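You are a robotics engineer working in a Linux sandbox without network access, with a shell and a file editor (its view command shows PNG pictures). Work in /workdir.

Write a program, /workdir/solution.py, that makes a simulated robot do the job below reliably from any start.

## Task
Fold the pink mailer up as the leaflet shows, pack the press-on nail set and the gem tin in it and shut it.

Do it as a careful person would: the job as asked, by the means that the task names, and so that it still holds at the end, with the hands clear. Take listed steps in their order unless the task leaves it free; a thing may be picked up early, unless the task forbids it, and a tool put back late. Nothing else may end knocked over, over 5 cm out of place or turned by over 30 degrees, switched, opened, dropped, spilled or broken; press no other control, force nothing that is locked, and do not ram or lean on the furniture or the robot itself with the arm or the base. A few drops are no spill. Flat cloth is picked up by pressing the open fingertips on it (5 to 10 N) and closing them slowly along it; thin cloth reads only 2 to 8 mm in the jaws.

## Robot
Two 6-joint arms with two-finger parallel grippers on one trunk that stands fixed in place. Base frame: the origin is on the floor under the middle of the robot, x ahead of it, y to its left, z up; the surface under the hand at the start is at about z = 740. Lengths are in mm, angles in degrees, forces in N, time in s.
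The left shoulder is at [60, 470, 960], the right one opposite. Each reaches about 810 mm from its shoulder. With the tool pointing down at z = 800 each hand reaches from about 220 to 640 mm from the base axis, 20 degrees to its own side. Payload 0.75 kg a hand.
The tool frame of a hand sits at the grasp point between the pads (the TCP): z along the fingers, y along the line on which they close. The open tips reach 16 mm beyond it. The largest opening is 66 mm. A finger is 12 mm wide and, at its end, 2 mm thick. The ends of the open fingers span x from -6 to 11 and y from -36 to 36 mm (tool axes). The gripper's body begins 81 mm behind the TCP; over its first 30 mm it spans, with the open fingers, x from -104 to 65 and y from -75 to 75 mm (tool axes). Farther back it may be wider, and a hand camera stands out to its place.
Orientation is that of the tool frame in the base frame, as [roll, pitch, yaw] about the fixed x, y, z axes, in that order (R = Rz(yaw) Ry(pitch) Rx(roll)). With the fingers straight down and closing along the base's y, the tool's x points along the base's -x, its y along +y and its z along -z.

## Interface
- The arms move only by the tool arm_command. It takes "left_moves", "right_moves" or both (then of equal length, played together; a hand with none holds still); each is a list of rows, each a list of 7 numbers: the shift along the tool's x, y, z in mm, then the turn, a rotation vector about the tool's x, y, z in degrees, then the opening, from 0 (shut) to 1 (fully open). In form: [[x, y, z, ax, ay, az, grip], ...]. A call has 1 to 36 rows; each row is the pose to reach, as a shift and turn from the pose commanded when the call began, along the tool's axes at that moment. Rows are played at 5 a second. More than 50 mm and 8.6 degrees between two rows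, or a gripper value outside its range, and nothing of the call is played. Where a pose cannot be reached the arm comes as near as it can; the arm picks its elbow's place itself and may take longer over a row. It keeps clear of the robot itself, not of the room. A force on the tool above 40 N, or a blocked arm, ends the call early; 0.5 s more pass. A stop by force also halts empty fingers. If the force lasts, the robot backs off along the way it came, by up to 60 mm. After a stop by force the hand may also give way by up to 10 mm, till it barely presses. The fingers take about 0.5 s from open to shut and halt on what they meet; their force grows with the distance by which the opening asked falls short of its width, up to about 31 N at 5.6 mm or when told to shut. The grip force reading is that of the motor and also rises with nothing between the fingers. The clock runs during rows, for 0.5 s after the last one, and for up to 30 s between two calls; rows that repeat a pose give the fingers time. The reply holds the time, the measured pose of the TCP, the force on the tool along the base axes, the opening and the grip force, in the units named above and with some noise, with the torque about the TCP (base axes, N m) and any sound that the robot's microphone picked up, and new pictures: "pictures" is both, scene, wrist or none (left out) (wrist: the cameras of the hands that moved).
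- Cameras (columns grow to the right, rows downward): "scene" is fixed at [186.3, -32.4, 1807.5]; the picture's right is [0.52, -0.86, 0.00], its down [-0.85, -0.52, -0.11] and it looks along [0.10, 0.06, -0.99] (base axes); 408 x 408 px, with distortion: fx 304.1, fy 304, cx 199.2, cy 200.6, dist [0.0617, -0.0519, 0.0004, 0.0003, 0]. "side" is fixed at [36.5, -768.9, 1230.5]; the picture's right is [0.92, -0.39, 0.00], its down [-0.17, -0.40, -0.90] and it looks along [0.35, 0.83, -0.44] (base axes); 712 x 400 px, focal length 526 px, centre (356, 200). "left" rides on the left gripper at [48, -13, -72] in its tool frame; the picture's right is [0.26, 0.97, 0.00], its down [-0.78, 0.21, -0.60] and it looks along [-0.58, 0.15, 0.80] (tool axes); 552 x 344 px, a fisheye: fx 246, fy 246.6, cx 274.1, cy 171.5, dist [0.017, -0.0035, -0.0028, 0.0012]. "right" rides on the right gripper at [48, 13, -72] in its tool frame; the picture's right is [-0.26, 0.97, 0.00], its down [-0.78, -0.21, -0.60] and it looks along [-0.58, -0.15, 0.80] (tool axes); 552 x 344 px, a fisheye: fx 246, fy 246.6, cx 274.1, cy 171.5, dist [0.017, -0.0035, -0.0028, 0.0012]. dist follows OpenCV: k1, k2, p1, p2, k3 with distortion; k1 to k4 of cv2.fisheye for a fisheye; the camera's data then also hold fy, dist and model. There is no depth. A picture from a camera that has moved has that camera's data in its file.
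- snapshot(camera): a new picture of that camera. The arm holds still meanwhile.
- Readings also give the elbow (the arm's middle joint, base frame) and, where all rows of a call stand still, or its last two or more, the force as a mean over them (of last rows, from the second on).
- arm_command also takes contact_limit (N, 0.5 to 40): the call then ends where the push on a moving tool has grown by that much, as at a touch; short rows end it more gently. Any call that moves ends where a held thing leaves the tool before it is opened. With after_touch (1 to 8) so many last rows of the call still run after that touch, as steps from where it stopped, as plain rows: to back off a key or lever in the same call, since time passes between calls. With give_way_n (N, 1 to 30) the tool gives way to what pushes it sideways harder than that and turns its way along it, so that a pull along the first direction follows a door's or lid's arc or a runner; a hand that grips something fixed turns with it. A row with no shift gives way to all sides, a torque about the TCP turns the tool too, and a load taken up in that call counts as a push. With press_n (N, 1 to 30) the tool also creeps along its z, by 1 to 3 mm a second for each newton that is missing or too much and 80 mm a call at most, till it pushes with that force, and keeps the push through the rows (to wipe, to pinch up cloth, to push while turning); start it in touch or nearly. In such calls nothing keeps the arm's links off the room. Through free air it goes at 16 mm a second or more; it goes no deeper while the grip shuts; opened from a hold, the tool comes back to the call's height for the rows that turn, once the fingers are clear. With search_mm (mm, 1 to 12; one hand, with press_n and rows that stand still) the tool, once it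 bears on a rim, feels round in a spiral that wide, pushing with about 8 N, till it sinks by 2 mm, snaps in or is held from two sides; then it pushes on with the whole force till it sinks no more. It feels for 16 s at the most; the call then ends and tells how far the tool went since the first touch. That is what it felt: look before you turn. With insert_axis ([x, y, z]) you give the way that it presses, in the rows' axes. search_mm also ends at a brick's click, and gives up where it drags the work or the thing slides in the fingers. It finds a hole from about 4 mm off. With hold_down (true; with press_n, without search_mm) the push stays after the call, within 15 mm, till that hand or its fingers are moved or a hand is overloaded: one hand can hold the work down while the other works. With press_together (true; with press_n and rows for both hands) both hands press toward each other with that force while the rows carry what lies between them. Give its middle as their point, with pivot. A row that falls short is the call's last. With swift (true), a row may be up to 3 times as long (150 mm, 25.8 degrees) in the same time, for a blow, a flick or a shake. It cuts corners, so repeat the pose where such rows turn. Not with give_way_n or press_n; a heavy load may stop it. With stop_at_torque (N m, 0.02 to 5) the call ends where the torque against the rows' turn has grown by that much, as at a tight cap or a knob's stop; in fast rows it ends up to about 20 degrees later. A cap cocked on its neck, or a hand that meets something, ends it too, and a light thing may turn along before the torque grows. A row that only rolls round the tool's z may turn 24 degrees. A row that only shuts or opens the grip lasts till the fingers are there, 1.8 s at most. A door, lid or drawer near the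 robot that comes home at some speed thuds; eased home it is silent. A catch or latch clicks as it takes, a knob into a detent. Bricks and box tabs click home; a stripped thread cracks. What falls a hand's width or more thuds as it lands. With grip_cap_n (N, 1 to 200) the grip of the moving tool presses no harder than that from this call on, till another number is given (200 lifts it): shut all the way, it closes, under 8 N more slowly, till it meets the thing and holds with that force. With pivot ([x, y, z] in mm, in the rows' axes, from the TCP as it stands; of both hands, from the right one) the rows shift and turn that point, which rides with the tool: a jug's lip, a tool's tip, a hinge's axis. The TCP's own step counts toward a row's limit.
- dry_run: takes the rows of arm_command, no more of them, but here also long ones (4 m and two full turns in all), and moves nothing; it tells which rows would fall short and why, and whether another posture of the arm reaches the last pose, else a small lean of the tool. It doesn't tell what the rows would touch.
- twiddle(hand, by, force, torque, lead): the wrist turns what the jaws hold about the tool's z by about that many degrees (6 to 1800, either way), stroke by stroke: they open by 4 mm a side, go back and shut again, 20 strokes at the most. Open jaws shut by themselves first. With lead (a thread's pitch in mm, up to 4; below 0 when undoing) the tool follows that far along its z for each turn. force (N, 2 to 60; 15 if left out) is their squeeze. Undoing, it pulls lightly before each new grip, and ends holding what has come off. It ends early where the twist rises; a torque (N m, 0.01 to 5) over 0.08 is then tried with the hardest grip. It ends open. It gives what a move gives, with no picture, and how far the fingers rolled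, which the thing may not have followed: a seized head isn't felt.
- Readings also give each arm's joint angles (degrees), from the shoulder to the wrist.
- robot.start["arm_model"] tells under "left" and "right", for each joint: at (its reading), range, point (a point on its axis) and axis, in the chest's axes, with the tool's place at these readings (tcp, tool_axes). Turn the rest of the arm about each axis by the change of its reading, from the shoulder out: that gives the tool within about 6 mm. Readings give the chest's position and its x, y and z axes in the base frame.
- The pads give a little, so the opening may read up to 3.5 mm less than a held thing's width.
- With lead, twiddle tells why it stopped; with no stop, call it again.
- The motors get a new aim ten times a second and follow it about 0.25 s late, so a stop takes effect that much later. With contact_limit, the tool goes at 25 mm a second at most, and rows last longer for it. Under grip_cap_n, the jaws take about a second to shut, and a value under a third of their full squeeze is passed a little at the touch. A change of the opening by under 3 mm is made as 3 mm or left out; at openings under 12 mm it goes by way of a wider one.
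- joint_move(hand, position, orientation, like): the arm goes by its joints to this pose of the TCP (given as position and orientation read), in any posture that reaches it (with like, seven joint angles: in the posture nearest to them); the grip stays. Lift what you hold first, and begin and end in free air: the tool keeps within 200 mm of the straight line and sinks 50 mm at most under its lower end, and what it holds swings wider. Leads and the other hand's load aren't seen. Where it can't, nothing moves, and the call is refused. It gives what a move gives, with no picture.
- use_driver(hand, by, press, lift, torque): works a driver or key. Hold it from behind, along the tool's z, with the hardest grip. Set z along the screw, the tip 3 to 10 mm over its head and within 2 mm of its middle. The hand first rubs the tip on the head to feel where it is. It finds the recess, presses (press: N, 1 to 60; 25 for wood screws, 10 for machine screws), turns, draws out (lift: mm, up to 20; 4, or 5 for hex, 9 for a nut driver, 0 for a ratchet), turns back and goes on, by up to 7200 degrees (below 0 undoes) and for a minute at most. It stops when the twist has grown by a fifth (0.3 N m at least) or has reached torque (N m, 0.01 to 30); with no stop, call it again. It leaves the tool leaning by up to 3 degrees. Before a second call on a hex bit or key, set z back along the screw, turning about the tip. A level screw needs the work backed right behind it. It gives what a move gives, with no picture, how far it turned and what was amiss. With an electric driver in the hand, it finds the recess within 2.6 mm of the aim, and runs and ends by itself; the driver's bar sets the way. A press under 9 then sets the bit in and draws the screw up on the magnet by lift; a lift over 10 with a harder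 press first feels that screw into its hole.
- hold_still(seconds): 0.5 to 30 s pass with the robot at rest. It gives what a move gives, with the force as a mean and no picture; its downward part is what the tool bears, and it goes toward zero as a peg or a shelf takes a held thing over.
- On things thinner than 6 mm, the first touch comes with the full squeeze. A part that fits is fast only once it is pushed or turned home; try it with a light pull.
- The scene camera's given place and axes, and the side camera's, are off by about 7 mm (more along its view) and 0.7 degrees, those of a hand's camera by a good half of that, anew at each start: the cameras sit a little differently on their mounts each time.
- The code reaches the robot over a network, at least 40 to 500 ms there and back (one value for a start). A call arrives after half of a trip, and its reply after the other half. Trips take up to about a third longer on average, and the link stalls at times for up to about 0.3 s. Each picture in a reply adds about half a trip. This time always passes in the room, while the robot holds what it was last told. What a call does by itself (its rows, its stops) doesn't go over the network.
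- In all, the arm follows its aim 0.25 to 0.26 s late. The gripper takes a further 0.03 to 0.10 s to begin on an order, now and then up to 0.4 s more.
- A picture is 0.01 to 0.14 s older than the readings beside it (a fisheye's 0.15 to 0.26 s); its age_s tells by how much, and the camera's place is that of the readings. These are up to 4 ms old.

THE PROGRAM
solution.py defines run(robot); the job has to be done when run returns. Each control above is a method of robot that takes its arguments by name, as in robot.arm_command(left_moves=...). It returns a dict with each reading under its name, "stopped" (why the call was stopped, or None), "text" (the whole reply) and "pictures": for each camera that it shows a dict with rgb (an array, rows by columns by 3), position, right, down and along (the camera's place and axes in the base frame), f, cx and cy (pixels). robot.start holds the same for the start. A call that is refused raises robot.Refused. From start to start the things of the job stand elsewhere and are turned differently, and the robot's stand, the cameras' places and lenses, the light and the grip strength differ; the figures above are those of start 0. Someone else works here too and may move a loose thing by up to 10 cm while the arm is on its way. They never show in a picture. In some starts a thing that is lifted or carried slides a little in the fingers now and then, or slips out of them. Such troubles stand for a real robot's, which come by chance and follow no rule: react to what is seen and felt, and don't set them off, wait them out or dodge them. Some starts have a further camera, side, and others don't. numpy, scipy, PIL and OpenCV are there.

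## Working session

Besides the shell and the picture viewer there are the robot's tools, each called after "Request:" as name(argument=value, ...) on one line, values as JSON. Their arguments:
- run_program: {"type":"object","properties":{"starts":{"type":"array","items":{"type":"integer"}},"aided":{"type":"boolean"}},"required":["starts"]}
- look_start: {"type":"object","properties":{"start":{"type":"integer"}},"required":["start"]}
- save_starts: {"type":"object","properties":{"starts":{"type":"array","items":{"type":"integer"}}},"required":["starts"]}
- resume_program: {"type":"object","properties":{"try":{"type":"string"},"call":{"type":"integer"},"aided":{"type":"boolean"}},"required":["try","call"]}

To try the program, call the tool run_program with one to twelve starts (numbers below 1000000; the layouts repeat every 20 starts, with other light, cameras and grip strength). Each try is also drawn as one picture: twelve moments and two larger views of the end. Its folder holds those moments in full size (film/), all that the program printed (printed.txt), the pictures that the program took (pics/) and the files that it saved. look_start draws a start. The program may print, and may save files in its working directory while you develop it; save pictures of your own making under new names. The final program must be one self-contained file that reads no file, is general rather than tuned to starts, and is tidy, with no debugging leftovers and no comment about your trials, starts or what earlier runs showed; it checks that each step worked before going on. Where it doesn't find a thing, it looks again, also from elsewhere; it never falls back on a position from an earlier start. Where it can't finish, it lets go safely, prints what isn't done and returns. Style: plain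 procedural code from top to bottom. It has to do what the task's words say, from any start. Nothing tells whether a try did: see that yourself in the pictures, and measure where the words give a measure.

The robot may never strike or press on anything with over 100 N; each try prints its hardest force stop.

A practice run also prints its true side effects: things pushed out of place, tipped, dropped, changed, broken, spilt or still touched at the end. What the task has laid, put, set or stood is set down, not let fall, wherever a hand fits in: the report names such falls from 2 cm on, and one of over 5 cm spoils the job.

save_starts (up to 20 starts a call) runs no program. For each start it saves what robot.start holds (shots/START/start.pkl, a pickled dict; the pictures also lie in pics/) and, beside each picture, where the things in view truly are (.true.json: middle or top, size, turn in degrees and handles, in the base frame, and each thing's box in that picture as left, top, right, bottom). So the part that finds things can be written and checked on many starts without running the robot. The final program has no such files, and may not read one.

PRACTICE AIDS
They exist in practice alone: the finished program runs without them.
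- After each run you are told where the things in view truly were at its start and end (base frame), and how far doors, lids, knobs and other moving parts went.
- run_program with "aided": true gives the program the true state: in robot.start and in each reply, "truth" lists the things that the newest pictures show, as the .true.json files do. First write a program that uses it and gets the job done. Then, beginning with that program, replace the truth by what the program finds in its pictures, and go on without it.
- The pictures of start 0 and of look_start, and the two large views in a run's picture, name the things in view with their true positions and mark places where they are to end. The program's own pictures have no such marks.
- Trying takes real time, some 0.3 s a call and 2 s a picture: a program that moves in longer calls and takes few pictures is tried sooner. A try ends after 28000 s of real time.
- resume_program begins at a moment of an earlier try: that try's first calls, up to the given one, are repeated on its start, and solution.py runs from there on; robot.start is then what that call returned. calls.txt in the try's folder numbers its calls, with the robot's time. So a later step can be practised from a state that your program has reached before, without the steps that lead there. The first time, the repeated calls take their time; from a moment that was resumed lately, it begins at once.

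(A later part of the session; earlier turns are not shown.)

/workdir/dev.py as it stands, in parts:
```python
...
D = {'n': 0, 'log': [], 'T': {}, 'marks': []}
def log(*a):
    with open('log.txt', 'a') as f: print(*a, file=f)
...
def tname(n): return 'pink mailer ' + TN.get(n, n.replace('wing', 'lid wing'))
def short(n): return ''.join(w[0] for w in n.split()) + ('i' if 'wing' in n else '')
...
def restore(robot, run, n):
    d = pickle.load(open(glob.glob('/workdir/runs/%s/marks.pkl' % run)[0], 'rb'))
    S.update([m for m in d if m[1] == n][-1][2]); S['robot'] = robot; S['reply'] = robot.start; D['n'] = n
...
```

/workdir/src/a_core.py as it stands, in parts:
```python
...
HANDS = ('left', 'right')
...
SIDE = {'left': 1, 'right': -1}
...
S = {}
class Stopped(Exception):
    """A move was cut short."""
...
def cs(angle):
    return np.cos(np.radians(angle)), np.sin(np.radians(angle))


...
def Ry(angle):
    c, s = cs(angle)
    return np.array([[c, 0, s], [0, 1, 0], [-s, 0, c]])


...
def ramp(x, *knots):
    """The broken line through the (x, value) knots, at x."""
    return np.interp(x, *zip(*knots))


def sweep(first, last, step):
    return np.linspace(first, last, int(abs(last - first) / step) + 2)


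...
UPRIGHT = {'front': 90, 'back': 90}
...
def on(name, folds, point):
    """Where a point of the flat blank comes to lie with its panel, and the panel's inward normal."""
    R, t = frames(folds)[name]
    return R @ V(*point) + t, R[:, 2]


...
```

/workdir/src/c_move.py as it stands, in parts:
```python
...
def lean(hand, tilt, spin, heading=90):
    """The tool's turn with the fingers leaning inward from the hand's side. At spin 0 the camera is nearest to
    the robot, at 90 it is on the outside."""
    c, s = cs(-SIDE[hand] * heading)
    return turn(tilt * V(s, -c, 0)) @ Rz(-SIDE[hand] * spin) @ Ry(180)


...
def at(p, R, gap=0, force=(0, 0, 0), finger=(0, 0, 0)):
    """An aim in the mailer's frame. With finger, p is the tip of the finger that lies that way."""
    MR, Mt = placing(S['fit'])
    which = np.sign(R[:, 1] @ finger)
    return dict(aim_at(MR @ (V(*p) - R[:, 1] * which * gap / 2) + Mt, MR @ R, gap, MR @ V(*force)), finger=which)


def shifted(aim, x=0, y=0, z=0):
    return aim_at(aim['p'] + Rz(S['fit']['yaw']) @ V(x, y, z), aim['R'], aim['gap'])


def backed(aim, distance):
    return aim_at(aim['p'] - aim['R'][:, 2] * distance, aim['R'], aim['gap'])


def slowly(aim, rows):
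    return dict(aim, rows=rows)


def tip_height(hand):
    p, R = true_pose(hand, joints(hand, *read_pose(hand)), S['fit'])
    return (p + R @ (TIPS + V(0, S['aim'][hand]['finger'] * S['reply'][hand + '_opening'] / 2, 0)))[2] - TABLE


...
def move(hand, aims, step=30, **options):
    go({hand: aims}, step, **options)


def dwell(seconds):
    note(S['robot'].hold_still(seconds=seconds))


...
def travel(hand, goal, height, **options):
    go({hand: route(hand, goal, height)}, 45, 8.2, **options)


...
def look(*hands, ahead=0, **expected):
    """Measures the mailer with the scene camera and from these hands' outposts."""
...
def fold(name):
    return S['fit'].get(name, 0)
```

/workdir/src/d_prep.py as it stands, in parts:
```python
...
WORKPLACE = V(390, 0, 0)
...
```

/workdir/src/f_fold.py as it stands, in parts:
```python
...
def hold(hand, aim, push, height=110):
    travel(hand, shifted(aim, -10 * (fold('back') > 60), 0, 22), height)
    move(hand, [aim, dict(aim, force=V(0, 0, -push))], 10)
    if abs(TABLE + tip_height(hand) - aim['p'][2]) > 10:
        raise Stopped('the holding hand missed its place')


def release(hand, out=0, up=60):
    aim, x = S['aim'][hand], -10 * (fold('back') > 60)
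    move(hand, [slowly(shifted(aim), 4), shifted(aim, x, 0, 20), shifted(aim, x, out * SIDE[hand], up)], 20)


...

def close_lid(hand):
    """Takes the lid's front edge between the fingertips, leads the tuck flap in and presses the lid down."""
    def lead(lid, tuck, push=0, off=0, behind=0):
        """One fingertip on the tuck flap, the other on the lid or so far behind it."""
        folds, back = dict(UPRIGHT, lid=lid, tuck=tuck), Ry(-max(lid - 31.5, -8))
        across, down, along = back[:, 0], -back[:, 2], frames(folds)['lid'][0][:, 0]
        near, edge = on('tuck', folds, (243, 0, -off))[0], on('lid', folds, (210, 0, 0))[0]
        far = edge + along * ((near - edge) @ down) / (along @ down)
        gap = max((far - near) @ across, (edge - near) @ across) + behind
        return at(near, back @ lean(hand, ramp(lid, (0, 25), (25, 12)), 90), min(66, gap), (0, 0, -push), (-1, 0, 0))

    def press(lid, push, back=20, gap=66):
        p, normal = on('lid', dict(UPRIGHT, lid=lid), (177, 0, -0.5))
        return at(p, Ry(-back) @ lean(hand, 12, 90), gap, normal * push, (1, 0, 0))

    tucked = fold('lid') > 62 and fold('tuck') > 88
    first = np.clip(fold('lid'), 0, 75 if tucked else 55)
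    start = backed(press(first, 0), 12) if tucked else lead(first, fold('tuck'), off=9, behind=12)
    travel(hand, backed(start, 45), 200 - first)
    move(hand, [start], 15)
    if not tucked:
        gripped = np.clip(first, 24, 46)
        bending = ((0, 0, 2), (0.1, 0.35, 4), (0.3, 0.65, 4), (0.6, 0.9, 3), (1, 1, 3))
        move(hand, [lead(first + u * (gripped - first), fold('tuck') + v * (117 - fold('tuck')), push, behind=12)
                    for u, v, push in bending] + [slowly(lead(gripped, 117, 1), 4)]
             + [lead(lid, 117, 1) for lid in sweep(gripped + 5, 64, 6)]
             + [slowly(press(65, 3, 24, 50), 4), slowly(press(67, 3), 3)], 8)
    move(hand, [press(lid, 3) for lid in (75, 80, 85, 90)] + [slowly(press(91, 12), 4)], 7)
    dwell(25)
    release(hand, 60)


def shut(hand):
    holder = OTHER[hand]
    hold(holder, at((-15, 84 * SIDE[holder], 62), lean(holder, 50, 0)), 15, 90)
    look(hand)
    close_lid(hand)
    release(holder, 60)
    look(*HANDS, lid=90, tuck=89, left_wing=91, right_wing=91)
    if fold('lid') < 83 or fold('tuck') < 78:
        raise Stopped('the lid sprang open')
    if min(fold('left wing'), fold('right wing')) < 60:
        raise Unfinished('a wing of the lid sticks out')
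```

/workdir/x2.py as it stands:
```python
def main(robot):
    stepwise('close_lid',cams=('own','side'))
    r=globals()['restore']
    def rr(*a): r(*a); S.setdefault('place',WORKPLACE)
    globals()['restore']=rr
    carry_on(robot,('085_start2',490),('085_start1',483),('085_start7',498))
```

```bash
cd /workdir && cat src/e_items.py; ./lgl 087 | head -90
```

```text
# ---------------------------------------------------------------- the nail set and the gem tin

WIDTH = {'nail set': 54, 'gem tin': 48}
RADIUS = {'nail set': 52, 'gem tin': 24}
AHEAD = {'nail set': 5, 'gem tin': 1}       # how far beyond an item's middle the fingertips take it


def spot(item):
    """Looks for an item on the table, from the scene camera first and then from the hands."""
    stand_aside()
    found = find_item(take('scene'), item, MIDDLE, 560)
    for y, hand in itertools.product((400, 470, 320, 220), HANDS):
        if found:
            break
        travel(hand, dict(aside(hand), p=V(350, y * SIDE[hand], TABLE + 160)), 150)
        found = find_item(take(hand), item, (350, (y - 100) * SIDE[hand]), 260)
    if not found:
        raise Unfinished(f'the {item} is not to be seen')
    return found


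def grip_aim(hand, item, place, heading):
    """The grip across an item that the arm reaches with ease, clear of the robot's stand."""
    options = []
    for yaw in heading + np.arange(0, 360, 180 if item == 'nail set' else 15):
        aim = aim_at(V(*place, TABLE + 5) + Rz(yaw) @ V(AHEAD[item], 0, 0), Rz(yaw) @ Ry(-15) @ lean(hand, 0, 180), 66)
        q = joints_for(hand, aim)
        housing = (aim['p'] + aim['R'] @ V(-108, 0, -125))[0] - 22
        strain = max(0, 190 - housing) + max(0, abs(q[5]) - 160) + max(0, q[2] - 145) + max(0, 25 - q[4])
        options.append((100 * strain + q[5], aim))
    return min(options, key=lambda option: option[0])[1]


def holds(hand, item):
    return abs(S['reply'][hand + '_opening'] + 1 - WIDTH[item]) < 4


def close_on(hand, aim):
    move(hand, [slowly(dict(aim, gap=0), 1), slowly(dict(aim, gap=0), 5)], grip_cap_n=10)


def pick_up(hand, item, found):
    """Takes an item from the table, looking at it again from right above."""
    for _ in range(2 * TRIES):
        aim = grip_aim(hand, item, *found)
        nearby = np.linalg.norm(aim['p'] - S['aim'][hand]['p']) < 120
        travel(hand, shifted(aim, z=45), 50 if nearby else 130)
        again = find_item(take(hand), item, found[0], 150)
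        moved = not again or np.linalg.norm(again[0] - found[0]) > 12 or abs((again[1] - found[1] + 90) % 180 - 90) > 12
        found = again or spot(item)
        if moved:
            continue
        aim = grip_aim(hand, item, *found)
        move(hand, route(hand, shifted(aim, z=25), 25) + [aim], 12)
        if tip_height(hand) < 12:
            close_on(hand, aim)
            if holds(hand, item):
                return
        move(hand, [slowly(aim, 3), shifted(aim, z=45)], 15, grip_cap_n=200)
    raise Unfinished(f'the {item} cannot be picked up')


def let_go(hand):
    aim = dict(S['aim'][hand], gap=66)
    move(hand, [slowly(aim, 4), shifted(aim, z=60)], 20, grip_cap_n=200)


def make_room(item, middle):
    """Sets an item aside if it lies where the flaps and the hands need the table, with the mailer at y = middle or 0."""
    for _ in range(TRIES):
        place, heading = spot(item)
        hand = 'left' if place[1] > 0 else 'right'
        limit = max(0, middle * SIDE[hand]) + 258 + RADIUS[item]
        if abs(place[1]) > limit:
            return
        pick_up(hand, item, (place, heading))
        aim = S['aim'][hand]
        goal = dict(aim, p=V(np.clip(aim['p'][0], 310, 380), SIDE[hand] * (limit + 27), aim['p'][2]))
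        try:
            move(hand, [shifted(aim, z=12), shifted(goal, z=12), goal], 15, carrying=True)
        except Stopped:
            pass
        let_go(hand)
    raise Unfinished(f'the {item} cannot be moved out of the way')


def in_box(hand, x, y, z, gap=0):
    """The grip on an item over the floor, leaning clear of the lid and the side wall; z is its lowest edge."""
    roll = Rx(10 * SIDE[hand])
    return at(V(x, y, z + 7.7) + roll @ V(0, 0, 5), roll @ Ry(-15) @ lean(hand, 0, 180), gap)


def put_in(hand, item, y):
    """Carries the held item over the side wall and sets it on the floor, the nail set against the back wall."""
    s = SIDE[hand]
    move(hand, [shifted(S['aim'][hand], z=20)], 15, carrying=True)
    travel(hand, in_box(hand, -10, 250 * s, 15), 25, carrying=True)
    look(OTHER[hand])
    move(hand, [in_box(hand, -10, 190 * s, 78), in_box(hand, -5, y, 78), in_box(hand, 6, y, 78)], carrying=True)
    seen = find_item(take(hand), item, S['aim'][hand]['p'], 70, TABLE + tip_height(hand) + 12)
    if not seen or not holds(hand, item):
        raise Stopped('the item slipped')
    x = 6 + np.clip(1 - in_mailer(seen[0])[0], -8, 8)
    snug = x + (7 if item == 'nail set' else 0)
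    move(hand, [in_box(hand, x, y, 76), in_box(hand, x, y, 4), in_box(hand, snug, y, 2), in_box(hand, snug, y, -1)], 10,
         carrying=True)
    gap = WIDTH[item] + 7
    move(hand, [slowly(in_box(hand, snug, y, -1, gap), 4), in_box(hand, snug - 2, y, 15, gap),
                in_box(hand, 4, y, 80, gap), in_box(hand, -5, y, 85, 66)], 15, grip_cap_n=200)


def lies_inside(hand, item):
    """Looks into the mailer from above; gives the item's place on its floor, or None."""
    travel(hand, in_box(hand, -5, 30 * SIDE[hand], 85, 66), 95)
    seen = find_item(take(hand), item, (fold('x'), fold('y')), 110, TABLE + 20)
    move(hand, [shifted(S['aim'][hand], -10, 190 * SIDE[hand], 20)])
    return in_mailer(seen[0]) if seen and np.all(abs(in_mailer(seen[0])) < (45, 75)) else None


def pack(item):
    for _ in attempts(lambda: item in S['packed'], f'the {item} is not in the mailer'):
        found = spot(item)
        hand = 'left' if found[0][1] > 0 else 'right'
        pick_up(hand, item, found)
        put_in(hand, item, 35 * SIDE[hand])
        place = lies_inside(hand, item)
        if place is not None:
            S['packed'][item] = place
        look(*HANDS)


resume 085_start2 490
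490 ## shut right t=1279
495 see sr (401 1 -0)e(0.3 -0.6 -0.3) d0.01
499 w R(43 -19 210) e(-3 -1 -2) F(-17 -15 -5) | f=90 b=90 t=80 lwi=91 rwi=90 | (401 2 741) 0.0 
503 w R(39 -1 170) e(-1 -1 -2) F(4 4 4) | f=90 b=90 t=80 lwi=91 rwi=90 | (401 2 741) 0.0 
507 w R(38 -1 162) e(-0 -1 -1) F(5 5 4) | f=90 b=90 t=84 lwi=91 rwi=90 | (401 2 741) 0.0 
511 w R(34 -1 150) e(-1 -1 -4) F(2 2 5) | f=90 b=90 l=4 t=100 lwi=91 rwi=90 | (401 2 741) 0.0 
515 w R(26 -2 138) e(-2 -2 -7) F(-1 -2 3) | f=90 b=91 l=8 t=112 lwi=91 rwi=90 | (401 2 741) 0.0 
519 w R(22 -2 129) e(0 -2 -5) F(-13 -15 -1) | f=90 b=91 l=6 t=118 lwi=91 rwi=90 | (401 2 741) 0.0 
523 w R(17 -3 122) e(3 -3 -1) F(-12 -16 1) | f=90 b=91 l=10 t=120 lwi=91 rwi=90 | (401 2 741) 0.0 
524 STOP row 4 (right hand): the held thing left the tool
527 w R(16 -4 119) e(8 -4 -5) F(-1 -1 0) | f=90 b=91 l=14 t=133 lwi=91 rwi=90 | (398 1 741) -2.0 
531 w R(11 -6 117) e(8 -6 -3) F(16 15 -2) | f=90 b=91 l=16 t=133 lwi=91 rwi=90 | (395 0 741) -4.0 
535 w R(5 -6 114) e(9 -6 -1) F(14 14 -1) | f=90 b=91 l=21 t=133 lwi=91 rwi=90 | (395 0 741) -4.0 
539 w R(-1 -6 110) e(8 -6 1) F(12 12 -1) | f=90 b=91 l=27 t=132 lwi=91 rwi=90 | (395 0 741) -4.0 
543 w R(-6 -6 105) e(8 -6 2) F(10 10 -0) | f=90 b=91 l=33 t=132 lwi=91 rwi=90 | (395 0 741) -4.0 
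547 w R(-10 -6 99) e(7 -6 3) F(8 10 1) | f=90 b=91 l=39 t=132 lwi=91 rwi=90 | (395 0 741) -4.0 
551 w R(-14 -5 93) e(6 -5 4) F(7 8 1) | f=90 b=91 l=45 t=132 lwi=91 rwi=90 | (395 0 741) -4.0 
555 w R(-17 -4 88) e(6 -4 7) F(3 4 3) | f=90 b=91 l=51 t=132 lwi=91 rwi=90 | (395 0 741) -4.0 
559 w R(-29 -4 85) e(2 -4 4) F(-3 -9 2) | f=90 b=91 l=55 t=109 lwi=91 rwi=90 | (395 0 741) -4.0 
563 w R(-32 -3 85) e(7 -3 7) F(-0 -5 5) | f=90 b=91 l=50 t=93 lwi=91 rwi=90 | (394 0 741) -4.0 
567 w R(-32 -3 83) e(11 -3 15) F(0 -3 18) | f=90 b=90 l=52 t=92 lwi=91 rwi=90 | (394 0 741) -4.0 
571 w R(-31 -3 83) e(13 -3 20) F(0 -2 22) | f=90 b=90 l=54 t=92 lwi=91 rwi=90 | (394 0 741) -4.0 
575 w R(-31 -3 82) e(15 -3 25) F(-3 -9 25) | f=90 b=89 l=55 t=92 lwi=91 rwi=90 | (394 0 741) -4.0 
579 w R(-30 -1 81) e(16 -1 30) F(-4 -11 29) | f=90 b=88 l=56 t=92 lwi=91 rwi=90 | (395 2 741) -4.0 
583 w R(-29 -1 81) e(17 -1 31) F(-3 -10 34) | f=90 b=88 l=57 t=92 lwi=91 rwi=90 | (395 3 741) -4.0 
588 w R(-29 -0 80) e(17 -0 30) F(-3 -10 24) | f=90 b=88 l=57 t=93 lwi=90 rwi=90 | (396 3 741) -4.0 
592 w R(-44 -3 79) e(11 -3 9) F(6 8 -0) | f=90 b=91 l=62 t=84 lwi=90 rwi=90 | (389 1 741) -8.0 
596 w R(-56 -61 111) e(0 -1 1) F(5 10 -2) | f=90 b=91 l=40 t=80 lwi=90 rwi=90 | (389 1 741) -8.0 
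611 see slr (388 -2 -9)e(1.0 -0.6 -0.1) f=84/90 l=35/34 t=78/80 lwi=86/90 rwi=94/90 d0.02
617 see slr (388 -1 -9)e(0.8 -0.0 -0.2) lwi=84/90 rwi=94/90 d0.01
623 see slr (398 1 0)e(0.1 0.6 -0.7) lwi=81/90 rwi=94/90 d0.01
628 see sr (398 -1 0)e(0.1 -0.9 -0.7) lwi=81/90 rwi=94/90 d0.02
632 w R(-21 -12 180) e(-2 -2 -3) F(-9 -12 -2) | f=90 b=91 l=34 t=80 lwi=90 rwi=90 | (398 0 741) 1.0 
636 w R(-15 -2 137) e(1 -2 -2) F(1 1 3) | f=90 b=91 l=34 t=80 lwi=90 rwi=90 | (398 0 741) 1.0 
640 w R(-16 -2 123) e(-5 -2 -8) F(-10 -11 0) | f=90 b=91 l=35 t=85 lwi=90 rwi=90 | (398 0 741) 1.0 
644 w R(-11 -2 116) e(-4 -2 -8) F(-10 -12 1) | f=90 b=91 l=35 t=97 lwi=90 rwi=90 | (398 0 741) 1.0 
648 w R(-6 -2 111) e(-3 -2 -8) F(-12 -13 0) | f=90 b=90 l=35 t=106 lwi=90 rwi=90 | (398 0 741) 1.0 
652 w R(-2 -1 109) e(-3 -1 -7) F(-11 -13 1) | f=90 b=90 l=36 t=113 lwi=90 rwi=90 | (398 0 741) 1.0 
656 w R(-2 -1 108) e(-4 -1 -7) F(-12 -12 2) | f=90 b=90 l=36 t=116 lwi=90 rwi=90 | (398 0 741) 1.0 
660 w R(-2 -2 108) e(2 -2 -7) F(13 16 -2) | f=90 b=90 l=37 t=125 lwi=90 rwi=90 | (398 0 741) 1.0 
664 w R(-6 -2 104) e(2 -2 -5) F(10 14 -2) | f=90 b=91 l=41 t=124 lwi=90 rwi=90 | (398 0 741) 1.0 
668 w R(-11 -2 99) e(2 -2 -4) F(10 13 -2) | f=90 b=91 l=46 t=123 lwi=90 rwi=90 | (398 0 741) 1.0 
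672 w R(-15 -2 93) e(2 -2 -3) F(7 11 -1) | f=90 b=91 l=52 t=122 lwi=90 rwi=90 | (398 0 741) 1.0 
676 w R(-18 -2 87) e(3 -2 -2) F(6 9 -1) | f=90 b=91 l=56 t=122 lwi=90 rwi=90 | (398 0 741) 1.0 
680 w R(-20 -2 81) e(3 -2 -0) F(2 5 2) | f=90 b=91 l=61 t=122 lwi=90 rwi=90 | (398 0 741) 1.0 
684 w R(-28 -3 81) e(2 -3 0) F(-3 -5 4) | f=90 b=91 l=60 t=106 lwi=90 rwi=90 | (398 0 741) 1.0 
688 w R(-36 -3 77) e(4 -3 -0) F(-1 -5 1) | f=90 b=91 l=62 t=81 lwi=90 rwi=90 | (398 0 741) 1.0 
692 w R(-40 -3 66) e(3 -3 -3) F(1 2 6) | f=90 b=91 l=74 t=80 lwi=90 rwi=90 | (398 0 741) 1.0 
696 w R(-41 -4 61) e(3 -4 -2) F(3 1 6) | f=90 b=91 l=78 t=79 lwi=90 rwi=90 | (398 0 741) 1.0 
700 w R(-42 -3 56) e(3 -3 -1) F(2 2 7) | f=90 b=91 l=82 t=69 lwi=90 rwi=90 | (398 0 741) 1.0 
704 w R(-43 -3 53) e(3 -3 2) F(-1 -1 11) | f=91 b=91 l=84 t=62 lwi=90 rwi=90 | (398 0 741) 1.0 
708 w R(-43 -3 52) e(3 -3 1) F(1 1 17) | f=91 b=91 l=86 t=53 lwi=90 rwi=90 | (398 0 741) 1.0 
713 w R(-43 -3 51) e(3 -3 1) F(-2 -4 8) | f=91 b=91 l=86 t=49 lwi=90 rwi=90 | (398 0 741) 1.0 
717 w R(-51 -3 69) e(5 -3 -2) F(6 11 -3) | f=91 b=91 l=73 t=64 lwi=90 rwi=90 | (398 0 741) 1.0 
721 w R(-54 -61 109) e(1 -1 -1) F(5 10 -4) | f=91 b=91 l=53 t=64 lwi=90 rwi=90 | (398 0 741) 1.0 
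726 see slr (399 0 0)e(0.6 0.0 -0.7) f=87/91 l=54/53 t=63/64 lwi=120/90 rwi=124/90 d0.02
732 see slr (398 0 0)e(0.4 0.4 -0.8) f=87/91 lwi=120/90 rwi=124/90 d0.02
737 see sr (398 -1 0)e(0.4 -1.1 -0.7) f=87/91 lwi=120/90 rwi=124/90 d0.02
741 w R(-60 -11 158) e(-1 -2 -3) F(-5 -10 1) | f=91 b=91 l=53 t=64 lwi=90 rwi=90 | (398 0 741) 1.0 
745 w R(-41 -2 119) e(2 -2 -2) F(-4 -11 0) | f=91 b=91 l=53 t=64 lwi=90 rwi=90 | (398 0 741) 1.0 
749 w R(-37 -2 109) e(1 -2 -4) F(-5 -10 2) | f=91 b=91 l=53 t=70 lwi=90 rwi=90 | (398 0 741) 1.0 
753 w R(-31 -2 99) e(-2 -2 -8) F(-8 -10 1) | f=91 b=91 l=54 t=85 lwi=90 rwi=90 | (398 0 741) 1.0 
757 w R(-26 -3 95) e(-6 -3 -8) F(-7 -10 1) | f=91 b=90 l=55 t=92 lwi=90 rwi=90 | (398 0 741) 1.0 
761 w R(-18 -2 94) e(-6 -2 -8) F(-9 -12 0) | f=91 b=90 l=52 t=105 lwi=90 rwi=90 | (398 0 741) 1.0 
765 w R(-13 -2 97) e(-5 -2 -8) F(-11 -13 2) | f=91 b=89 l=49 t=109 lwi=90 rwi=90 | (398 0 741) 1.0 
769 w R(-13 -2 95) e(0 -2 -8) F(8 12 -1) | f=91 b=90 l=52 t=120 lwi=90 rwi=90 | (398 0 741) 1.0 
773 w R(-16 -2 92) e(1 -2 -6) F(8 13 -3) | f=91 b=90 l=55 t=118 lwi=90 rwi=90 | (398 0 741) 1.0 
777 w R(-19 -2 87) e(0 -2 -5) F(7 12 -2) | f=91 b=90 l=59 t=117 lwi=90 rwi=90 | (398 0 741) 1.0 
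781 w R(-21 -2 82) e(0 -2 -4) F(6 11 -3) | f=91 b=90 l=63 t=117 lwi=90 rwi=90 | (398 0 741) 1.0 
785 w R(-23 -2 79) e(0 -2 -3) F(1 6 -0) | f=91 b=90 l=65 t=116 lwi=90 rwi=90 | (398 0 741) 1.0 
789 w R(-33 -2 78) e(-2 -2 -2) F(-5 -8 0) | f=90 b=90 l=66 t=105 lwi=90 rwi=90 | (398 0 741) 1.0 
793 w R(-40 -2 76) e(-0 -2 -1) F(-6 -9 1) | f=90 b=90 l=67 t=104 lwi=90 rwi=90 | (398 0 741) 1.0 
797 w R(-42 -3 64) e(1 -3 -4) F(0 -1 4) | f=90 b=90 l=78 t=100 lwi=90 rwi=90 | (398 0 741) 1.0 
801 w R(-44 -5 58) e(1 -5 -5) F(-1 1 5) | f=90 b=90 l=82 t=97 lwi=90 rwi=90 | (398 0 741) 1.0 
805 w R(-44 -4 54) e(2 -4 -3) F(2 2 6) | f=90 b=90 l=85 t=94 lwi=90 rwi=90 | (398 0 741) 1.0 
809 w R(-44 -4 49) e(2 -4 -3) F(1 1 6) | f=90 b=90 l=90 t=89 lwi=90 rwi=90 | (398 0 741) 1.0 
813 w R(-45 -4 46) e(1 -4 -4) F(0 1 14) | f=89 b=91 l=92 t=88 lwi=90 rwi=90 | (399 0 741) 1.0 
818 w R(-45 -4 46) e(1 -4 -4) F(-0 -2 4) | f=89 b=91 l=92 t=88 lwi=90 rwi=90 | (399 0 741) 1.0 
822 w R(-55 -3 66) e(1 -3 -5) F(6 11 -4) | f=89 b=91 l=92 t=88 lwi=90 rwi=90 | (399 0 741) 1.0 
826 w R(-53 -60 109) e(3 -0 -1) F(5 10 -3) | f=89 b=91 l=91 t=88 lwi=90 rwi=90 | (399 0 741) 1.0 
831 see slr (399 -0 0)e(-0.2 -0.3 -0.7) l=93/91 t=83/88 lwi=96/90 rwi=100/90 d0.01
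PRINT The mailer is folded, packed and shut.
```

```bash
cd /workdir && cat ed.py && python3 - <<'EOF'
import re
p='src/f_fold.py'; s=open(p).read()
a=s.index('def close_lid(hand):'); b=s.index('def shut(hand):')
new='''def close_lid(hand):
    """Pushes the lid half down, pinches its front corner to lead the tuck flap in, and presses the lid home."""
    def press(lid, push=0, back=-8, gap=66, reach=177):
        """The far fingertip on the lid."""
        p, normal = on('lid', dict(UPRIGHT, lid=lid), (reach, 0, -0.5))
        return at(p, Ry(-back) @ lean(hand, ramp(lid, (0, 25), (25, 12)), 90), gap, normal * push, (1, 0, 0))

    def pinch(lid, tuck):
        """The near fingertip on the tuck flap, as far from the crease as the far one."""
        return press(lid, 1.5, lid + tuck / 2 - 90, 66 * cs(tuck / 2)[0] + 2.5)

    lid = fold('lid')
    start = press(lid - 8, reach=191 if lid < 33 else 177, back=-8 if lid < 60 else 10)
    travel(hand, backed(start, 45), 200 - lid)
    move(hand, [start], 15)
    if lid < 33:
        move(hand, [press(angle, 1, reach=191) for angle in sweep(lid, 68, 7)]
             + [press(angle, reach=191) for angle in (55, 42, 28)] + [press(30)], 15)
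    if lid < 62 or fold('tuck') < 88:
        first = np.clip(lid, 45, 54)
        move(hand, [press(first, 1.5), *[pinch(first, tuck) for tuck in (70, 82, 94, 105, 115)],
                    *[pinch(angle, 115) for angle in sweep(first, 69, 6)],
                    slowly(press(70, 2.5, 24, 43), 3), slowly(press(71, 3, 15), 3)], 8)
    move(hand, [press(75, 3, 18), press(80, 3, 20)], 7)
    if tip_height(hand) > 86:
        raise Stopped('the tuck flap is caught on the front wall')
    move(hand, [press(85, 3, 20), press(90, 3, 20), slowly(press(91, 12, 20), 4)], 7)
    dwell(25)
    release(hand, 60)


'''
open(p,'w').write(s[:a]+new+s[b:])
EOF
./mk x2.py; python3 -c "import solution"
```

```text
def sub(f,a,b):
    f='/workdir/src/'+f.replace('.py','')+'.py'; s=open(f).read(); assert s.count(a)==1,(f,s.count(a),a); open(f,'w').write(s.replace(a,b))
def redef(f,name,text):
    import re
    f='/workdir/src/'+f.replace('.py','')+'.py'; s=open(f).read(); a=s.index('def %s('%name)
    m=re.search(r'\n\n\n',s[a:]); b=a+m.start() if m else len(s)
    text=text.strip('\n')
    open(f,'w').write(s[:a]+text+s[b:] if text else s[:a]+s[b+3:])
```

Request:
resume_program(try="085_start2", call=490, aided=true)

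```text
start 2: the program ran to its end; ended at 1467 s after 273 calls; force stops 0; side effects: none; picture: runs/088_start2/film.png
truly, at the start (base frame, mm): pink mailer middle [307.0, -19.0, 741.0], turned -78.0 degrees; press-on nail set middle [297.0, -291.0, 748.0], turned 38.0 degrees; pink mailer inside top [311.0, -18.0, 743.0], turned -78.0 degrees; gem tin middle [262.0, 343.0, 748.0], turned -75.0 degrees; pink mailer right wall top middle [337.0, -167.0, 741.0], turned to -0.0 degrees (shut 90.0, open 0.0); pink mailer right inner wall middle [344.0, -198.0, 741.0], turned to -0.0 degrees (shut 90.0, open 0.0); pink mailer right outer wall middle [331.0, -134.0, 741.0], turned to -0.0 degrees (shut 90.0, open 0.0); pink mailer right back ear middle [406.0, -108.0, 741.0], turned to 0.0 degrees (shut 90.0, open 0.0); pink mailer right lid wing middle [484.0, -83.0, 741.0], turned to 0.0 degrees (shut 90.0, open 0.0); pink mailer right front ear middle [250.0, -140.0, 741.0], turned to -0.0 degrees (shut 90.0, open 0.0); pink mailer left back ear middle [363.0, 102.0, 741.0], turned to 0.0 degrees (shut 90.0, open 0.0); pink mailer left wall top middle [276.0, 129.0, 741.0], turned to -0.0 degrees (shut 90.0, open 0.0); pink mailer left outer wall middle [283.0, 97.0, 741.0], turned to -0.0 degrees (shut 90.0, open 0.0); pink mailer left inner wall middle [270.0, 160.0, 741.0], turned to -0.0 degrees (shut 90.0, open 0.0); pink mailer back wall middle [386.0, -2.0, 741.0], turned to -0.0 degrees (shut 90.0, open 0.0); pink mailer left lid wing middle [444.0, 110.0, 741.0], turned to 0.0 degrees (shut 90.0, open 0.0)
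truly, at the end (base frame, mm): purple towel middle [568.0, 564.0, 763.0], its own corners [[490.0, 628.0, 743.0], [562.0, 511.0, 742.0], [679.0, 507.0, 743.0], [534.0, 646.0, 751.0]], 25% lying open; pink mailer left wall top middle [402.0, 87.0, 800.0], turned to 94.7 degrees (shut 90.0, open 0.0); pink mailer right wall top middle [403.0, -83.0, 800.0], turned to 94.0 degrees (shut 90.0, open 0.0); pink mailer left outer wall middle [402.0, 91.0, 771.0], turned to 89.6 degrees (shut 90.0, open 0.0); pink mailer right outer wall middle [403.0, -86.0, 771.0], turned to 89.6 degrees (shut 90.0, open 0.0); pink mailer left inner wall middle [402.0, 84.0, 771.0], turned to 84.6 degrees (shut 90.0, open 0.0); pink mailer left lid wing middle [404.0, 79.0, 777.0], turned to 90.5 degrees (shut 90.0, open 0.0); pink mailer right inner wall middle [403.0, -79.0, 771.0], turned to 85.3 degrees (shut 90.0, open 0.0); pink mailer lid middle [403.0, 2.0, 798.0], turned to 91.4 degrees (shut 90.0, open 0.0); pink mailer front wall middle [351.0, 2.0, 771.0], turned to 89.3 degrees (shut 90.0, open 0.0)
truly, parts that move: pink mailer right wall top turns from 90 (shut) to 0 (open) degrees: -0 at the start, -0 to 94 on the way, 94 at the end; pink mailer right inner wall turns from 90 (shut) to 0 (open) degrees: -0 at the start, -0 to 85.3 on the way, 85.3 at the end; pink mailer right outer wall turns from 90 (shut) to 0 (open) degrees: -0 at the start, -0 to 89.6 on the way, 89.6 at the end; pink mailer right back ear turns from 90 (shut) to 0 (open) degrees: 0 at the start, 0 to 90 on the way, 90 at the end; pink mailer right lid wing turns from 90 (shut) to 0 (open) degrees: 0 at the start, 0 to 90.5 on the way, 90.5 at the end; pink mailer right front ear turns from 90 (shut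) to 0 (open) degrees: -0 at the start, -0 to 90 on the way, 89.8 at the end; pink mailer left back ear turns from 90 (shut) to 0 (open) degrees: 0 at the start, 0 to 0 on the way, 0 at the end; pink mailer left wall top turns from 90 (shut) to 0 (open) degrees: -0 at the start, -0 to 94.7 on the way, 94.7 at the end
The mailer is folded, packed and shut.
```

```bash
cd /workdir && ./lgl 088 | head -70
```

```text
resume 085_start2 490
490 ## shut right t=1279
495 see sr (401 1 -0)e(0.2 -0.6 -0.3) d0.01
499 w R(27 -19 178) e(-7 0 -8) F(-13 -11 -2) | f=90 b=90 t=80 lwi=91 rwi=90 | (401 2 741) 0.0 
503 w R(28 -2 142) e(-1 -2 -3) F(-2 -2 3) | f=90 b=90 t=80 lwi=91 rwi=90 | (401 2 741) 0.0 
507 w R(16 -1 138) e(-2 -1 -8) F(16 15 -1) | f=90 b=90 l=4 t=80 lwi=91 rwi=90 | (401 2 741) 0.0 
511 w R(9 -2 144) e(0 -2 -1) F(-11 -14 -2) | f=90 b=91 l=7 t=80 lwi=91 rwi=90 | (401 2 741) 0.0 
515 w R(2 -2 143) e(3 -2 -1) F(-10 -14 -0) | f=90 b=91 l=12 t=80 lwi=91 rwi=90 | (401 2 741) 0.0 
519 w R(-4 -2 140) e(5 -2 -0) F(-9 -13 -0) | f=90 b=91 l=17 t=80 lwi=91 rwi=90 | (401 2 741) 0.0 
523 w R(-13 -2 137) e(5 -2 -0) F(7 5 5) | f=90 b=91 l=24 t=80 lwi=91 rwi=90 | (401 2 741) 0.0 
527 w R(-20 -3 130) e(6 -3 -2) F(15 16 1) | f=90 b=91 l=30 t=80 lwi=91 rwi=90 | (401 2 741) 0.0 
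531 w R(-28 -3 125) e(5 -3 -2) F(14 14 1) | f=90 b=91 l=37 t=80 lwi=91 rwi=90 | (401 2 741) 0.0 
535 w R(-35 -3 118) e(5 -3 -2) F(12 13 2) | f=90 b=91 l=44 t=80 lwi=91 rwi=90 | (401 2 741) 0.0 
539 w R(-42 -3 111) e(4 -3 -2) F(11 12 2) | f=90 b=91 l=52 t=80 lwi=91 rwi=90 | (401 2 741) 0.0 
543 w R(-47 -3 103) e(4 -3 -2) F(10 12 1) | f=90 b=91 l=59 t=80 lwi=91 rwi=90 | (401 2 741) 0.0 
547 w R(-51 -2 95) e(4 -2 -2) F(11 12 0) | f=90 b=91 l=66 t=80 lwi=91 rwi=90 | (401 2 741) 0.0 
551 w R(-44 -3 111) e(2 -3 -2) F(-5 -6 -2) | f=90 b=91 l=53 t=80 lwi=91 rwi=90 | (401 2 741) 0.0 
555 w R(-32 -3 123) e(1 -3 -3) F(-10 -14 -0) | f=90 b=91 l=40 t=80 lwi=91 rwi=90 | (401 2 741) 0.0 
559 w R(-16 -3 133) e(1 -3 -4) F(-12 -15 -1) | f=90 b=91 l=33 t=80 lwi=91 rwi=90 | (401 2 741) 0.0 
563 w R(-10 0 124) e(3 0 0) F(-3 -3 2) | f=90 b=91 l=33 t=80 lwi=91 rwi=90 | (401 2 741) 0.0 
567 w R(-25 -2 106) e(2 -2 -8) F(15 15 -1) | f=90 b=91 l=46 t=80 lwi=91 rwi=90 | (401 2 741) 0.0 
571 w R(-25 0 111) e(-3 0 -3) F(-12 -15 0) | f=90 b=91 l=46 t=80 lwi=91 rwi=90 | (401 2 741) 0.0 
575 w R(-23 0 104) e(-3 0 -6) F(13 16 -0) | f=90 b=91 l=48 t=80 lwi=91 rwi=90 | (401 2 741) 0.0 
579 w R(-23 1 103) e(-6 1 -6) F(10 13 -1) | f=90 b=91 l=49 t=87 lwi=91 rwi=90 | (401 2 741) 0.0 
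583 w R(-22 2 101) e(-7 2 -6) F(8 13 -1) | f=90 b=91 l=50 t=96 lwi=91 rwi=90 | (401 2 741) 0.0 
587 w R(-21 2 100) e(-9 2 -5) F(7 12 1) | f=90 b=91 l=51 t=106 lwi=91 rwi=90 | (401 2 741) 0.0 
591 w R(-21 2 100) e(-8 2 -5) F(7 12 -1) | f=90 b=91 l=51 t=106 lwi=91 rwi=90 | (401 2 741) 0.0 
595 w R(-22 2 96) e(-6 2 -4) F(7 12 -0) | f=90 b=91 l=54 t=108 lwi=91 rwi=90 | (401 2 741) 0.0 
599 w R(-25 2 90) e(-6 2 -4) F(6 12 -1) | f=90 b=91 l=58 t=106 lwi=91 rwi=90 | (401 2 741) 0.0 
603 w R(-26 2 84) e(-5 2 -3) F(7 12 -1) | f=90 b=91 l=62 t=109 lwi=91 rwi=90 | (401 2 741) 0.0 
607 w R(-28 2 80) e(-4 2 -1) F(3 8 -0) | f=90 b=91 l=65 t=109 lwi=91 rwi=90 | (401 2 741) 0.0 
611 w R(-29 2 74) e(-4 2 -1) F(-1 1 6) | f=90 b=91 l=69 t=109 lwi=91 rwi=90 | (401 2 741) 0.0 
615 w R(-32 -1 71) e(-3 -1 -5) F(-4 -7 0) | f=90 b=91 l=72 t=103 lwi=91 rwi=90 | (401 2 741) 0.0 
619 w R(-40 -4 72) e(2 -4 -3) F(-4 -9 2) | f=90 b=91 l=70 t=104 lwi=91 rwi=90 | (401 2 741) 0.0 
623 w R(-41 -4 66) e(2 -4 -4) F(4 4 4) | f=90 b=91 l=75 t=101 lwi=91 rwi=90 | (401 2 741) 0.0 
627 w R(-42 -4 59) e(3 -4 -3) F(2 3 5) | f=90 b=91 l=80 t=99 lwi=91 rwi=90 | (401 2 741) 0.0 
631 w R(-43 -4 55) e(3 -4 -3) F(3 2 6) | f=90 b=91 l=84 t=95 lwi=91 rwi=90 | (401 2 741) 0.0 
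635 w R(-43 -4 50) e(3 -4 -1) F(2 2 6) | f=89 b=91 l=88 t=92 lwi=91 rwi=90 | (401 2 741) 0.0 
639 w R(-43 -4 46) e(3 -4 -4) F(1 -1 13) | f=89 b=91 l=91 t=88 lwi=91 rwi=90 | (401 2 741) 0.0 
644 w R(-43 -4 46) e(3 -4 -4) F(-2 -7 3) | f=89 b=91 l=91 t=88 lwi=91 rwi=90 | (401 2 741) 0.0 
648 w R(-57 -2 65) e(-1 -2 -5) F(5 11 -5) | f=89 b=91 l=91 t=88 lwi=91 rwi=90 | (401 2 741) 0.0 
652 w R(-56 -62 108) e(0 -2 -2) F(6 10 -2) | f=89 b=91 l=91 t=88 lwi=91 rwi=90 | (401 2 741) 0.0 
657 see slr (401 1 -1)e(0.4 -0.7 -0.8) l=74/73 t=89/102 lwi=124/91 rwi=74/90 d0.01
663 see slr (401 2 -1)e(0.2 -0.0 -0.9) t=90/102 lwi=124/91 rwi=74/90 d0.01
668 see sr (401 -0 -1)e(0.5 -2.2 -1.0) t=88/102 lwi=124/91 rwi=76/90 d0.01
672 w R(-52 -12 121) e(-2 -2 -4) F(-7 -13 -1) | f=89 b=91 l=73 t=102 lwi=91 rwi=90 | (401 2 741) 0.0 
676 w R(-44 -0 79) e(-2 -0 -3) F(-7 -10 1) | f=89 b=91 l=73 t=102 lwi=91 rwi=90 | (401 2 741) 0.0 
680 w R(-36 -2 101) e(-2 -2 -5) F(-10 -13 1) | f=89 b=91 l=73 t=102 lwi=91 rwi=90 | (401 2 741) 0.0 
684 w R(-34 -0 94) e(-4 -0 -8) F(10 13 -3) | f=89 b=91 l=73 t=102 lwi=91 rwi=90 | (401 2 741) 0.0 
688 w R(-33 0 91) e(-6 0 -8) F(10 15 -2) | f=89 b=91 l=73 t=102 lwi=91 rwi=90 | (401 2 741) 0.0 
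692 w R(-28 -1 89) e(-4 -1 -8) F(9 13 -2) | f=89 b=90 l=73 t=102 lwi=91 rwi=90 | (401 2 741) 0.0 
696 w R(-25 -0 87) e(-4 -0 -8) F(8 12 -3) | f=89 b=90 l=73 t=102 lwi=91 rwi=90 | (401 2 741) 0.0 
700 w R(-26 1 87) e(-8 1 -8) F(2 4 -3) | f=89 b=90 l=74 t=101 lwi=91 rwi=90 | (402 2 741) 0.0 
704 w R(-26 1 87) e(-8 1 -7) F(1 3 -2) | f=89 b=90 l=74 t=101 lwi=91 rwi=90 | (402 2 741) 0.0 
708 w R(-28 1 82) e(-6 1 -7) F(4 13 -3) | f=89 b=90 l=78 t=99 lwi=90 rwi=90 | (402 2 741) 0.0 
712 w R(-29 2 78) e(-6 2 -4) F(2 8 1) | f=89 b=90 l=80 t=97 lwi=90 rwi=90 | (402 2 741) 0.0 
716 w R(-31 2 72) e(-6 2 -4) F(-1 2 5) | f=89 b=89 l=84 t=94 lwi=90 rwi=90 | (402 2 741) 0.0 
720 w R(-32 -4 69) e(-3 -4 -7) F(-5 -10 -0) | f=89 b=90 l=84 t=94 lwi=90 rwi=90 | (402 2 741) 0.0 
724 w R(-46 -4 68) e(-4 -4 -8) F(-6 -11 1) | f=89 b=90 l=84 t=95 lwi=90 rwi=90 | (402 2 741) 0.0 
728 w R(-49 -3 60) e(-5 -3 -9) F(3 6 0) | f=89 b=90 l=84 t=95 lwi=90 rwi=90 | (402 2 741) 0.0 
732 w R(-46 -4 57) e(-2 -4 -6) F(2 2 4) | f=89 b=90 l=85 t=94 lwi=90 rwi=90 | (402 2 741) 0.0 
736 w R(-46 -3 52) e(-1 -3 -5) F(1 1 6) | f=89 b=90 l=88 t=92 lwi=90 rwi=90 | (402 2 741) 0.0 
740 w R(-47 -3 47) e(-1 -3 -5) F(-1 -2 7) | f=89 b=91 l=92 t=88 lwi=90 rwi=90 | (402 2 741) 0.0 
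744 w R(-47 -3 46) e(-1 -3 -4) F(-1 1 14) | f=89 b=91 l=92 t=88 lwi=90 rwi=90 | (402 2 741) 0.0 
749 w R(-47 -3 46) e(-1 -3 -5) F(-2 -5 3) | f=89 b=91 l=92 t=88 lwi=90 rwi=90 | (403 2 741) 0.0 
753 w R(-55 -3 66) e(1 -3 -4) F(6 12 -5) | f=89 b=91 l=92 t=88 lwi=90 rwi=90 | (403 2 741) 0.0 
757 w R(-54 -60 109) e(1 0 -2) F(5 10 -4) | f=89 b=91 l=91 t=88 lwi=90 rwi=90 | (403 2 741) 0.0 
762 see slr (403 2 -0)e(-0.3 -0.0 -0.4) l=93/91 t=83/88 lwi=100/90 rwi=100/90 d0.00
PRINT The mailer is folded, packed and shut.
```

```bash
cd /workdir && for s in 13 4 5; do echo == $s; awk '/## shut/{f=1} f' runs/085_start$s/log.txt | cut -c1-170; done; grep -n "def close_lid" -A42 src_bak_085/f_fold.py | tail -50; cat an.py | head -40
```

```text
== 13
494 ## shut right t=1258
499 see sr (421 -2 -2)e(0.2 -0.4 -0.8) lwt=90/95 liw=90/84 rwt=90/94 riw=90/85 d0.01
508 see sr (422 -3 -2)e(0.9 -1.4 -0.8) l=73/73 t=112/102 lwt=90/95 liw=90/84 lwi=91/91 rwt=90/94 riw=90/85 rwi=124/92 d0.01
516 see sr (421 -2 -2)e(0.4 -0.5 -0.8) l=87/91 t=86/88 lwt=90/95 liw=90/84 lwi=91/91 rwt=90/94 riw=90/85 rwi=96/92 d0.01
521 see slr (420 0 -1)e(0.4 1.0 0.0) l=85/91 lwt=90/95 liw=90/84 rwt=90/94 riw=90/85 rwi=96/92 d0.00
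PRINT The mailer is folded, packed and shut.
== 4
488 ## shut right t=1304
493 see sr (407 1 1)e(-0.4 1.1 0.4) lwt=90/94 liw=90/85 rwt=90/94 riw=90/85 d0.00
502 see sr (407 1 2)e(-0.1 0.8 0.6) l=96/91 t=89/88 lwt=90/94 liw=90/85 lwi=91/90 rwt=90/94 riw=90/85 rwi=100/91 d0.01
507 see slr (406 2 2)e(-0.5 1.2 0.7) l=96/91 lwt=90/94 liw=90/85 rwt=90/94 riw=90/85 rwi=100/91 d0.01
PRINT The mailer is folded, packed and shut.
== 5
475 ## shut right t=1289
480 see sr (406 5 2)e(2.3 -1.4 -0.7) lwt=90/95 liw=90/84 lwi=85/91 rwt=90/94 riw=90/85 d0.01
489 see sr (405 4 2)e(2.2 -2.3 -0.5) l=91/91 t=84/89 lwt=90/95 liw=90/84 lwi=91/91 rwt=90/94 riw=90/85 rwi=100/91 d0.01
494 see slr (405 5 3)e(2.0 -0.6 -0.3) t=84/89 lwt=90/95 liw=90/84 rwt=90/94 riw=90/85 rwi=100/91 d0.00
PRINT The mailer is folded, packed and shut.
435:def close_lid(hand):
436-    """Takes the lid's front edge between the fingertips, leads the tuck flap in and presses the lid down."""
437-    def lead(lid, tuck, push=0, off=0, wider=0):
438-        folds = dict(UPRIGHT, lid=lid, tuck=tuck)
439-        back = Ry(-ramp(lid, (0, 10), (66, 28)))
440-        across, down, along = back[:, 0], -back[:, 2], frames(folds)['lid'][0][:, 0]
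441-        near, edge = on('tuck', folds, (239, 0, -1 - off))[0], on('lid', folds, (210, 0, 0))[0]
442-        far = edge + along * ((near - edge) @ down) / (along @ down)
443-        gap = max((far - near) @ across, (edge - near) @ across) + off
444-        return at(near + across * gap, back @ lean(hand, ramp(lid, (0, 25), (40, 12)), 90), min(66, gap + wider),
445-                  (0, 0, -push), (1, 0, 0))
446-
447-    def press(lid, push):
448-        p, normal = on('lid', dict(UPRIGHT, lid=lid), (186.7, 0, -1))
449-        return at(p, Ry(-28) @ lean(hand, 12, 90), 66, normal * push, (1, 0, 0))
450-
451-    first = np.clip(fold('lid'), 0, 78)
452-    start = lead(first, fold('tuck'), off=8) if first < 65 else backed(press(first, 0), 10)
453-    travel(hand, backed(start, 45), 200 - first)
454-    move(hand, [start], 15)
455-    if first < 65:
456-        squeeze = ((0, 80, 2), (0.2, 92, 5), (0.5, 104, 3), (0.7, 110, 2), (1, 113, 1))
457-        move(hand, [lead(first + share * max(0, 25 - first / 2), tuck, push) for share, tuck, push in squeeze]
458-             + [lead(lid, 113, 1) for lid in (35, 45, 53, 60) if lid > 25 + first / 2]
459-             + [lead(66, 110, 2), lead(70, 107, 3), slowly(lead(72, 105, 4, wider=12), 3),
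460-                slowly(lead(76, 102, 3, wider=30), 4)], 8)
461-    move(hand, [press(80, 2), press(85, 2), press(90, 3), slowly(press(91, 10), 4)], 7)
462-    dwell(3)
463-    release(hand, 60)
464-
465-
466-def shut(hand):
467-    holder = OTHER[hand]
468-    hold(holder, at((-15, 81.5 * SIDE[holder], 62), lean(holder, 50, 0)), 15, 90)
469-    look(hand)
470-    for _ in attempts(lambda: fold('lid') > 85, 'the lid does not stay shut'):
471-        close_lid(hand)
472-        look(hand, lid=90, tuck=89, left_wing=91, right_wing=91)
473-    release(holder, 60)
474-    look(*HANDS)
475-    if fold('lid') < 85:
476-        raise Stopped('the lid sprang open')
477-
import pickle, glob, sys, numpy as np
from tools import *
np.set_printoptions(precision=1, suppress=True, linewidth=200)
src=''.join(open(f).read() for f in sorted(glob.glob('/workdir/src/*.py')))
exec(src)
def L(run,s): return pickle.load(open('/workdir/runs/%03d_start%d/log.pkl'%(run,s),'rb'))
def use(e):
    S.clear(); S.update(e[1]['S']); S['reply']=e[2]
def tipnow(h,e):
    use(e); p,R=true_pose(h,joints(h,*read_pose(h)),S['fit']); return p+R@TIPS,R
def show(log,a,b,mailer=False):
    for e in log[a:b+1]:
        if e[0]!='arm_command': print(e[1]['n'],e[0]); continue
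        r=e[2]; o='%d t%.0f'%(e[1]['n'],r['time'])
        for h in HANDS:
            p,R=tipnow(h,e); A=S['aim'][h]; MR,Mt=placing(S['fit']) if mailer else (np.eye(3),V(0,0,740))
            o+=' |%s%2d aim%s err%s F%s g%.0f'%(h[0],len(e[1]['kw'].get(h+'_moves',[])),np.round(MR.T@(A['p']-Mt)).astype(int),MR.T@(p-A['p']),np.round(MR.T@r[h+'_force']).astype(int),r[h+'_opening'])
        print(o, r['stopped'] or '')
```

```bash
cd /workdir && cat > x3.py <<'EOF'
def fine(tag):
    S['robot'].snapshot(camera='scene')
    T=D['T']; log(D['n'], tag, 't=%.0f'%S['reply']['time'], *['%s=%.1f'%(short(n),T[tname(n)]['now']) for n in ('front','back','lid','tuck','left wing','right wing','left outer wall','left inner wall','right outer wall','right inner wall') if tname(n) in T])
def main(robot):
    restore(robot,'085_start2',490); S.setdefault('place',WORKPLACE)
    hand,holder='right','left'
    g=globals(); rd=g['dwell']
    for rep,secs in enumerate((3,3,3)):
        g['dwell']=lambda s: (rd(secs), fine('pressed'))
        hold(holder, at((-15, 84 * SIDE[holder], 62), lean(holder, 50, 0)), 15, 90)
        look(hand); fine('before')
        close_lid(hand); fine('hand off')
        for s in (2,5,10): rd(s); fine('wait')
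        aim=S['aim'][holder]
        move(holder,[slowly(shifted(aim),4)]); fine('unloaded')
        move(holder,[shifted(aim,-10,0,20)],20); fine('up')
        move(holder,[shifted(aim,-10,60,60)],20); fine('away')
        for s in (2,5,10,30): rd(s); fine('wait')
        look(*HANDS, lid=90, tuck=89)
        if fold('lid')>83: break
EOF
./mk x3.py
```

```text
(no output)
```

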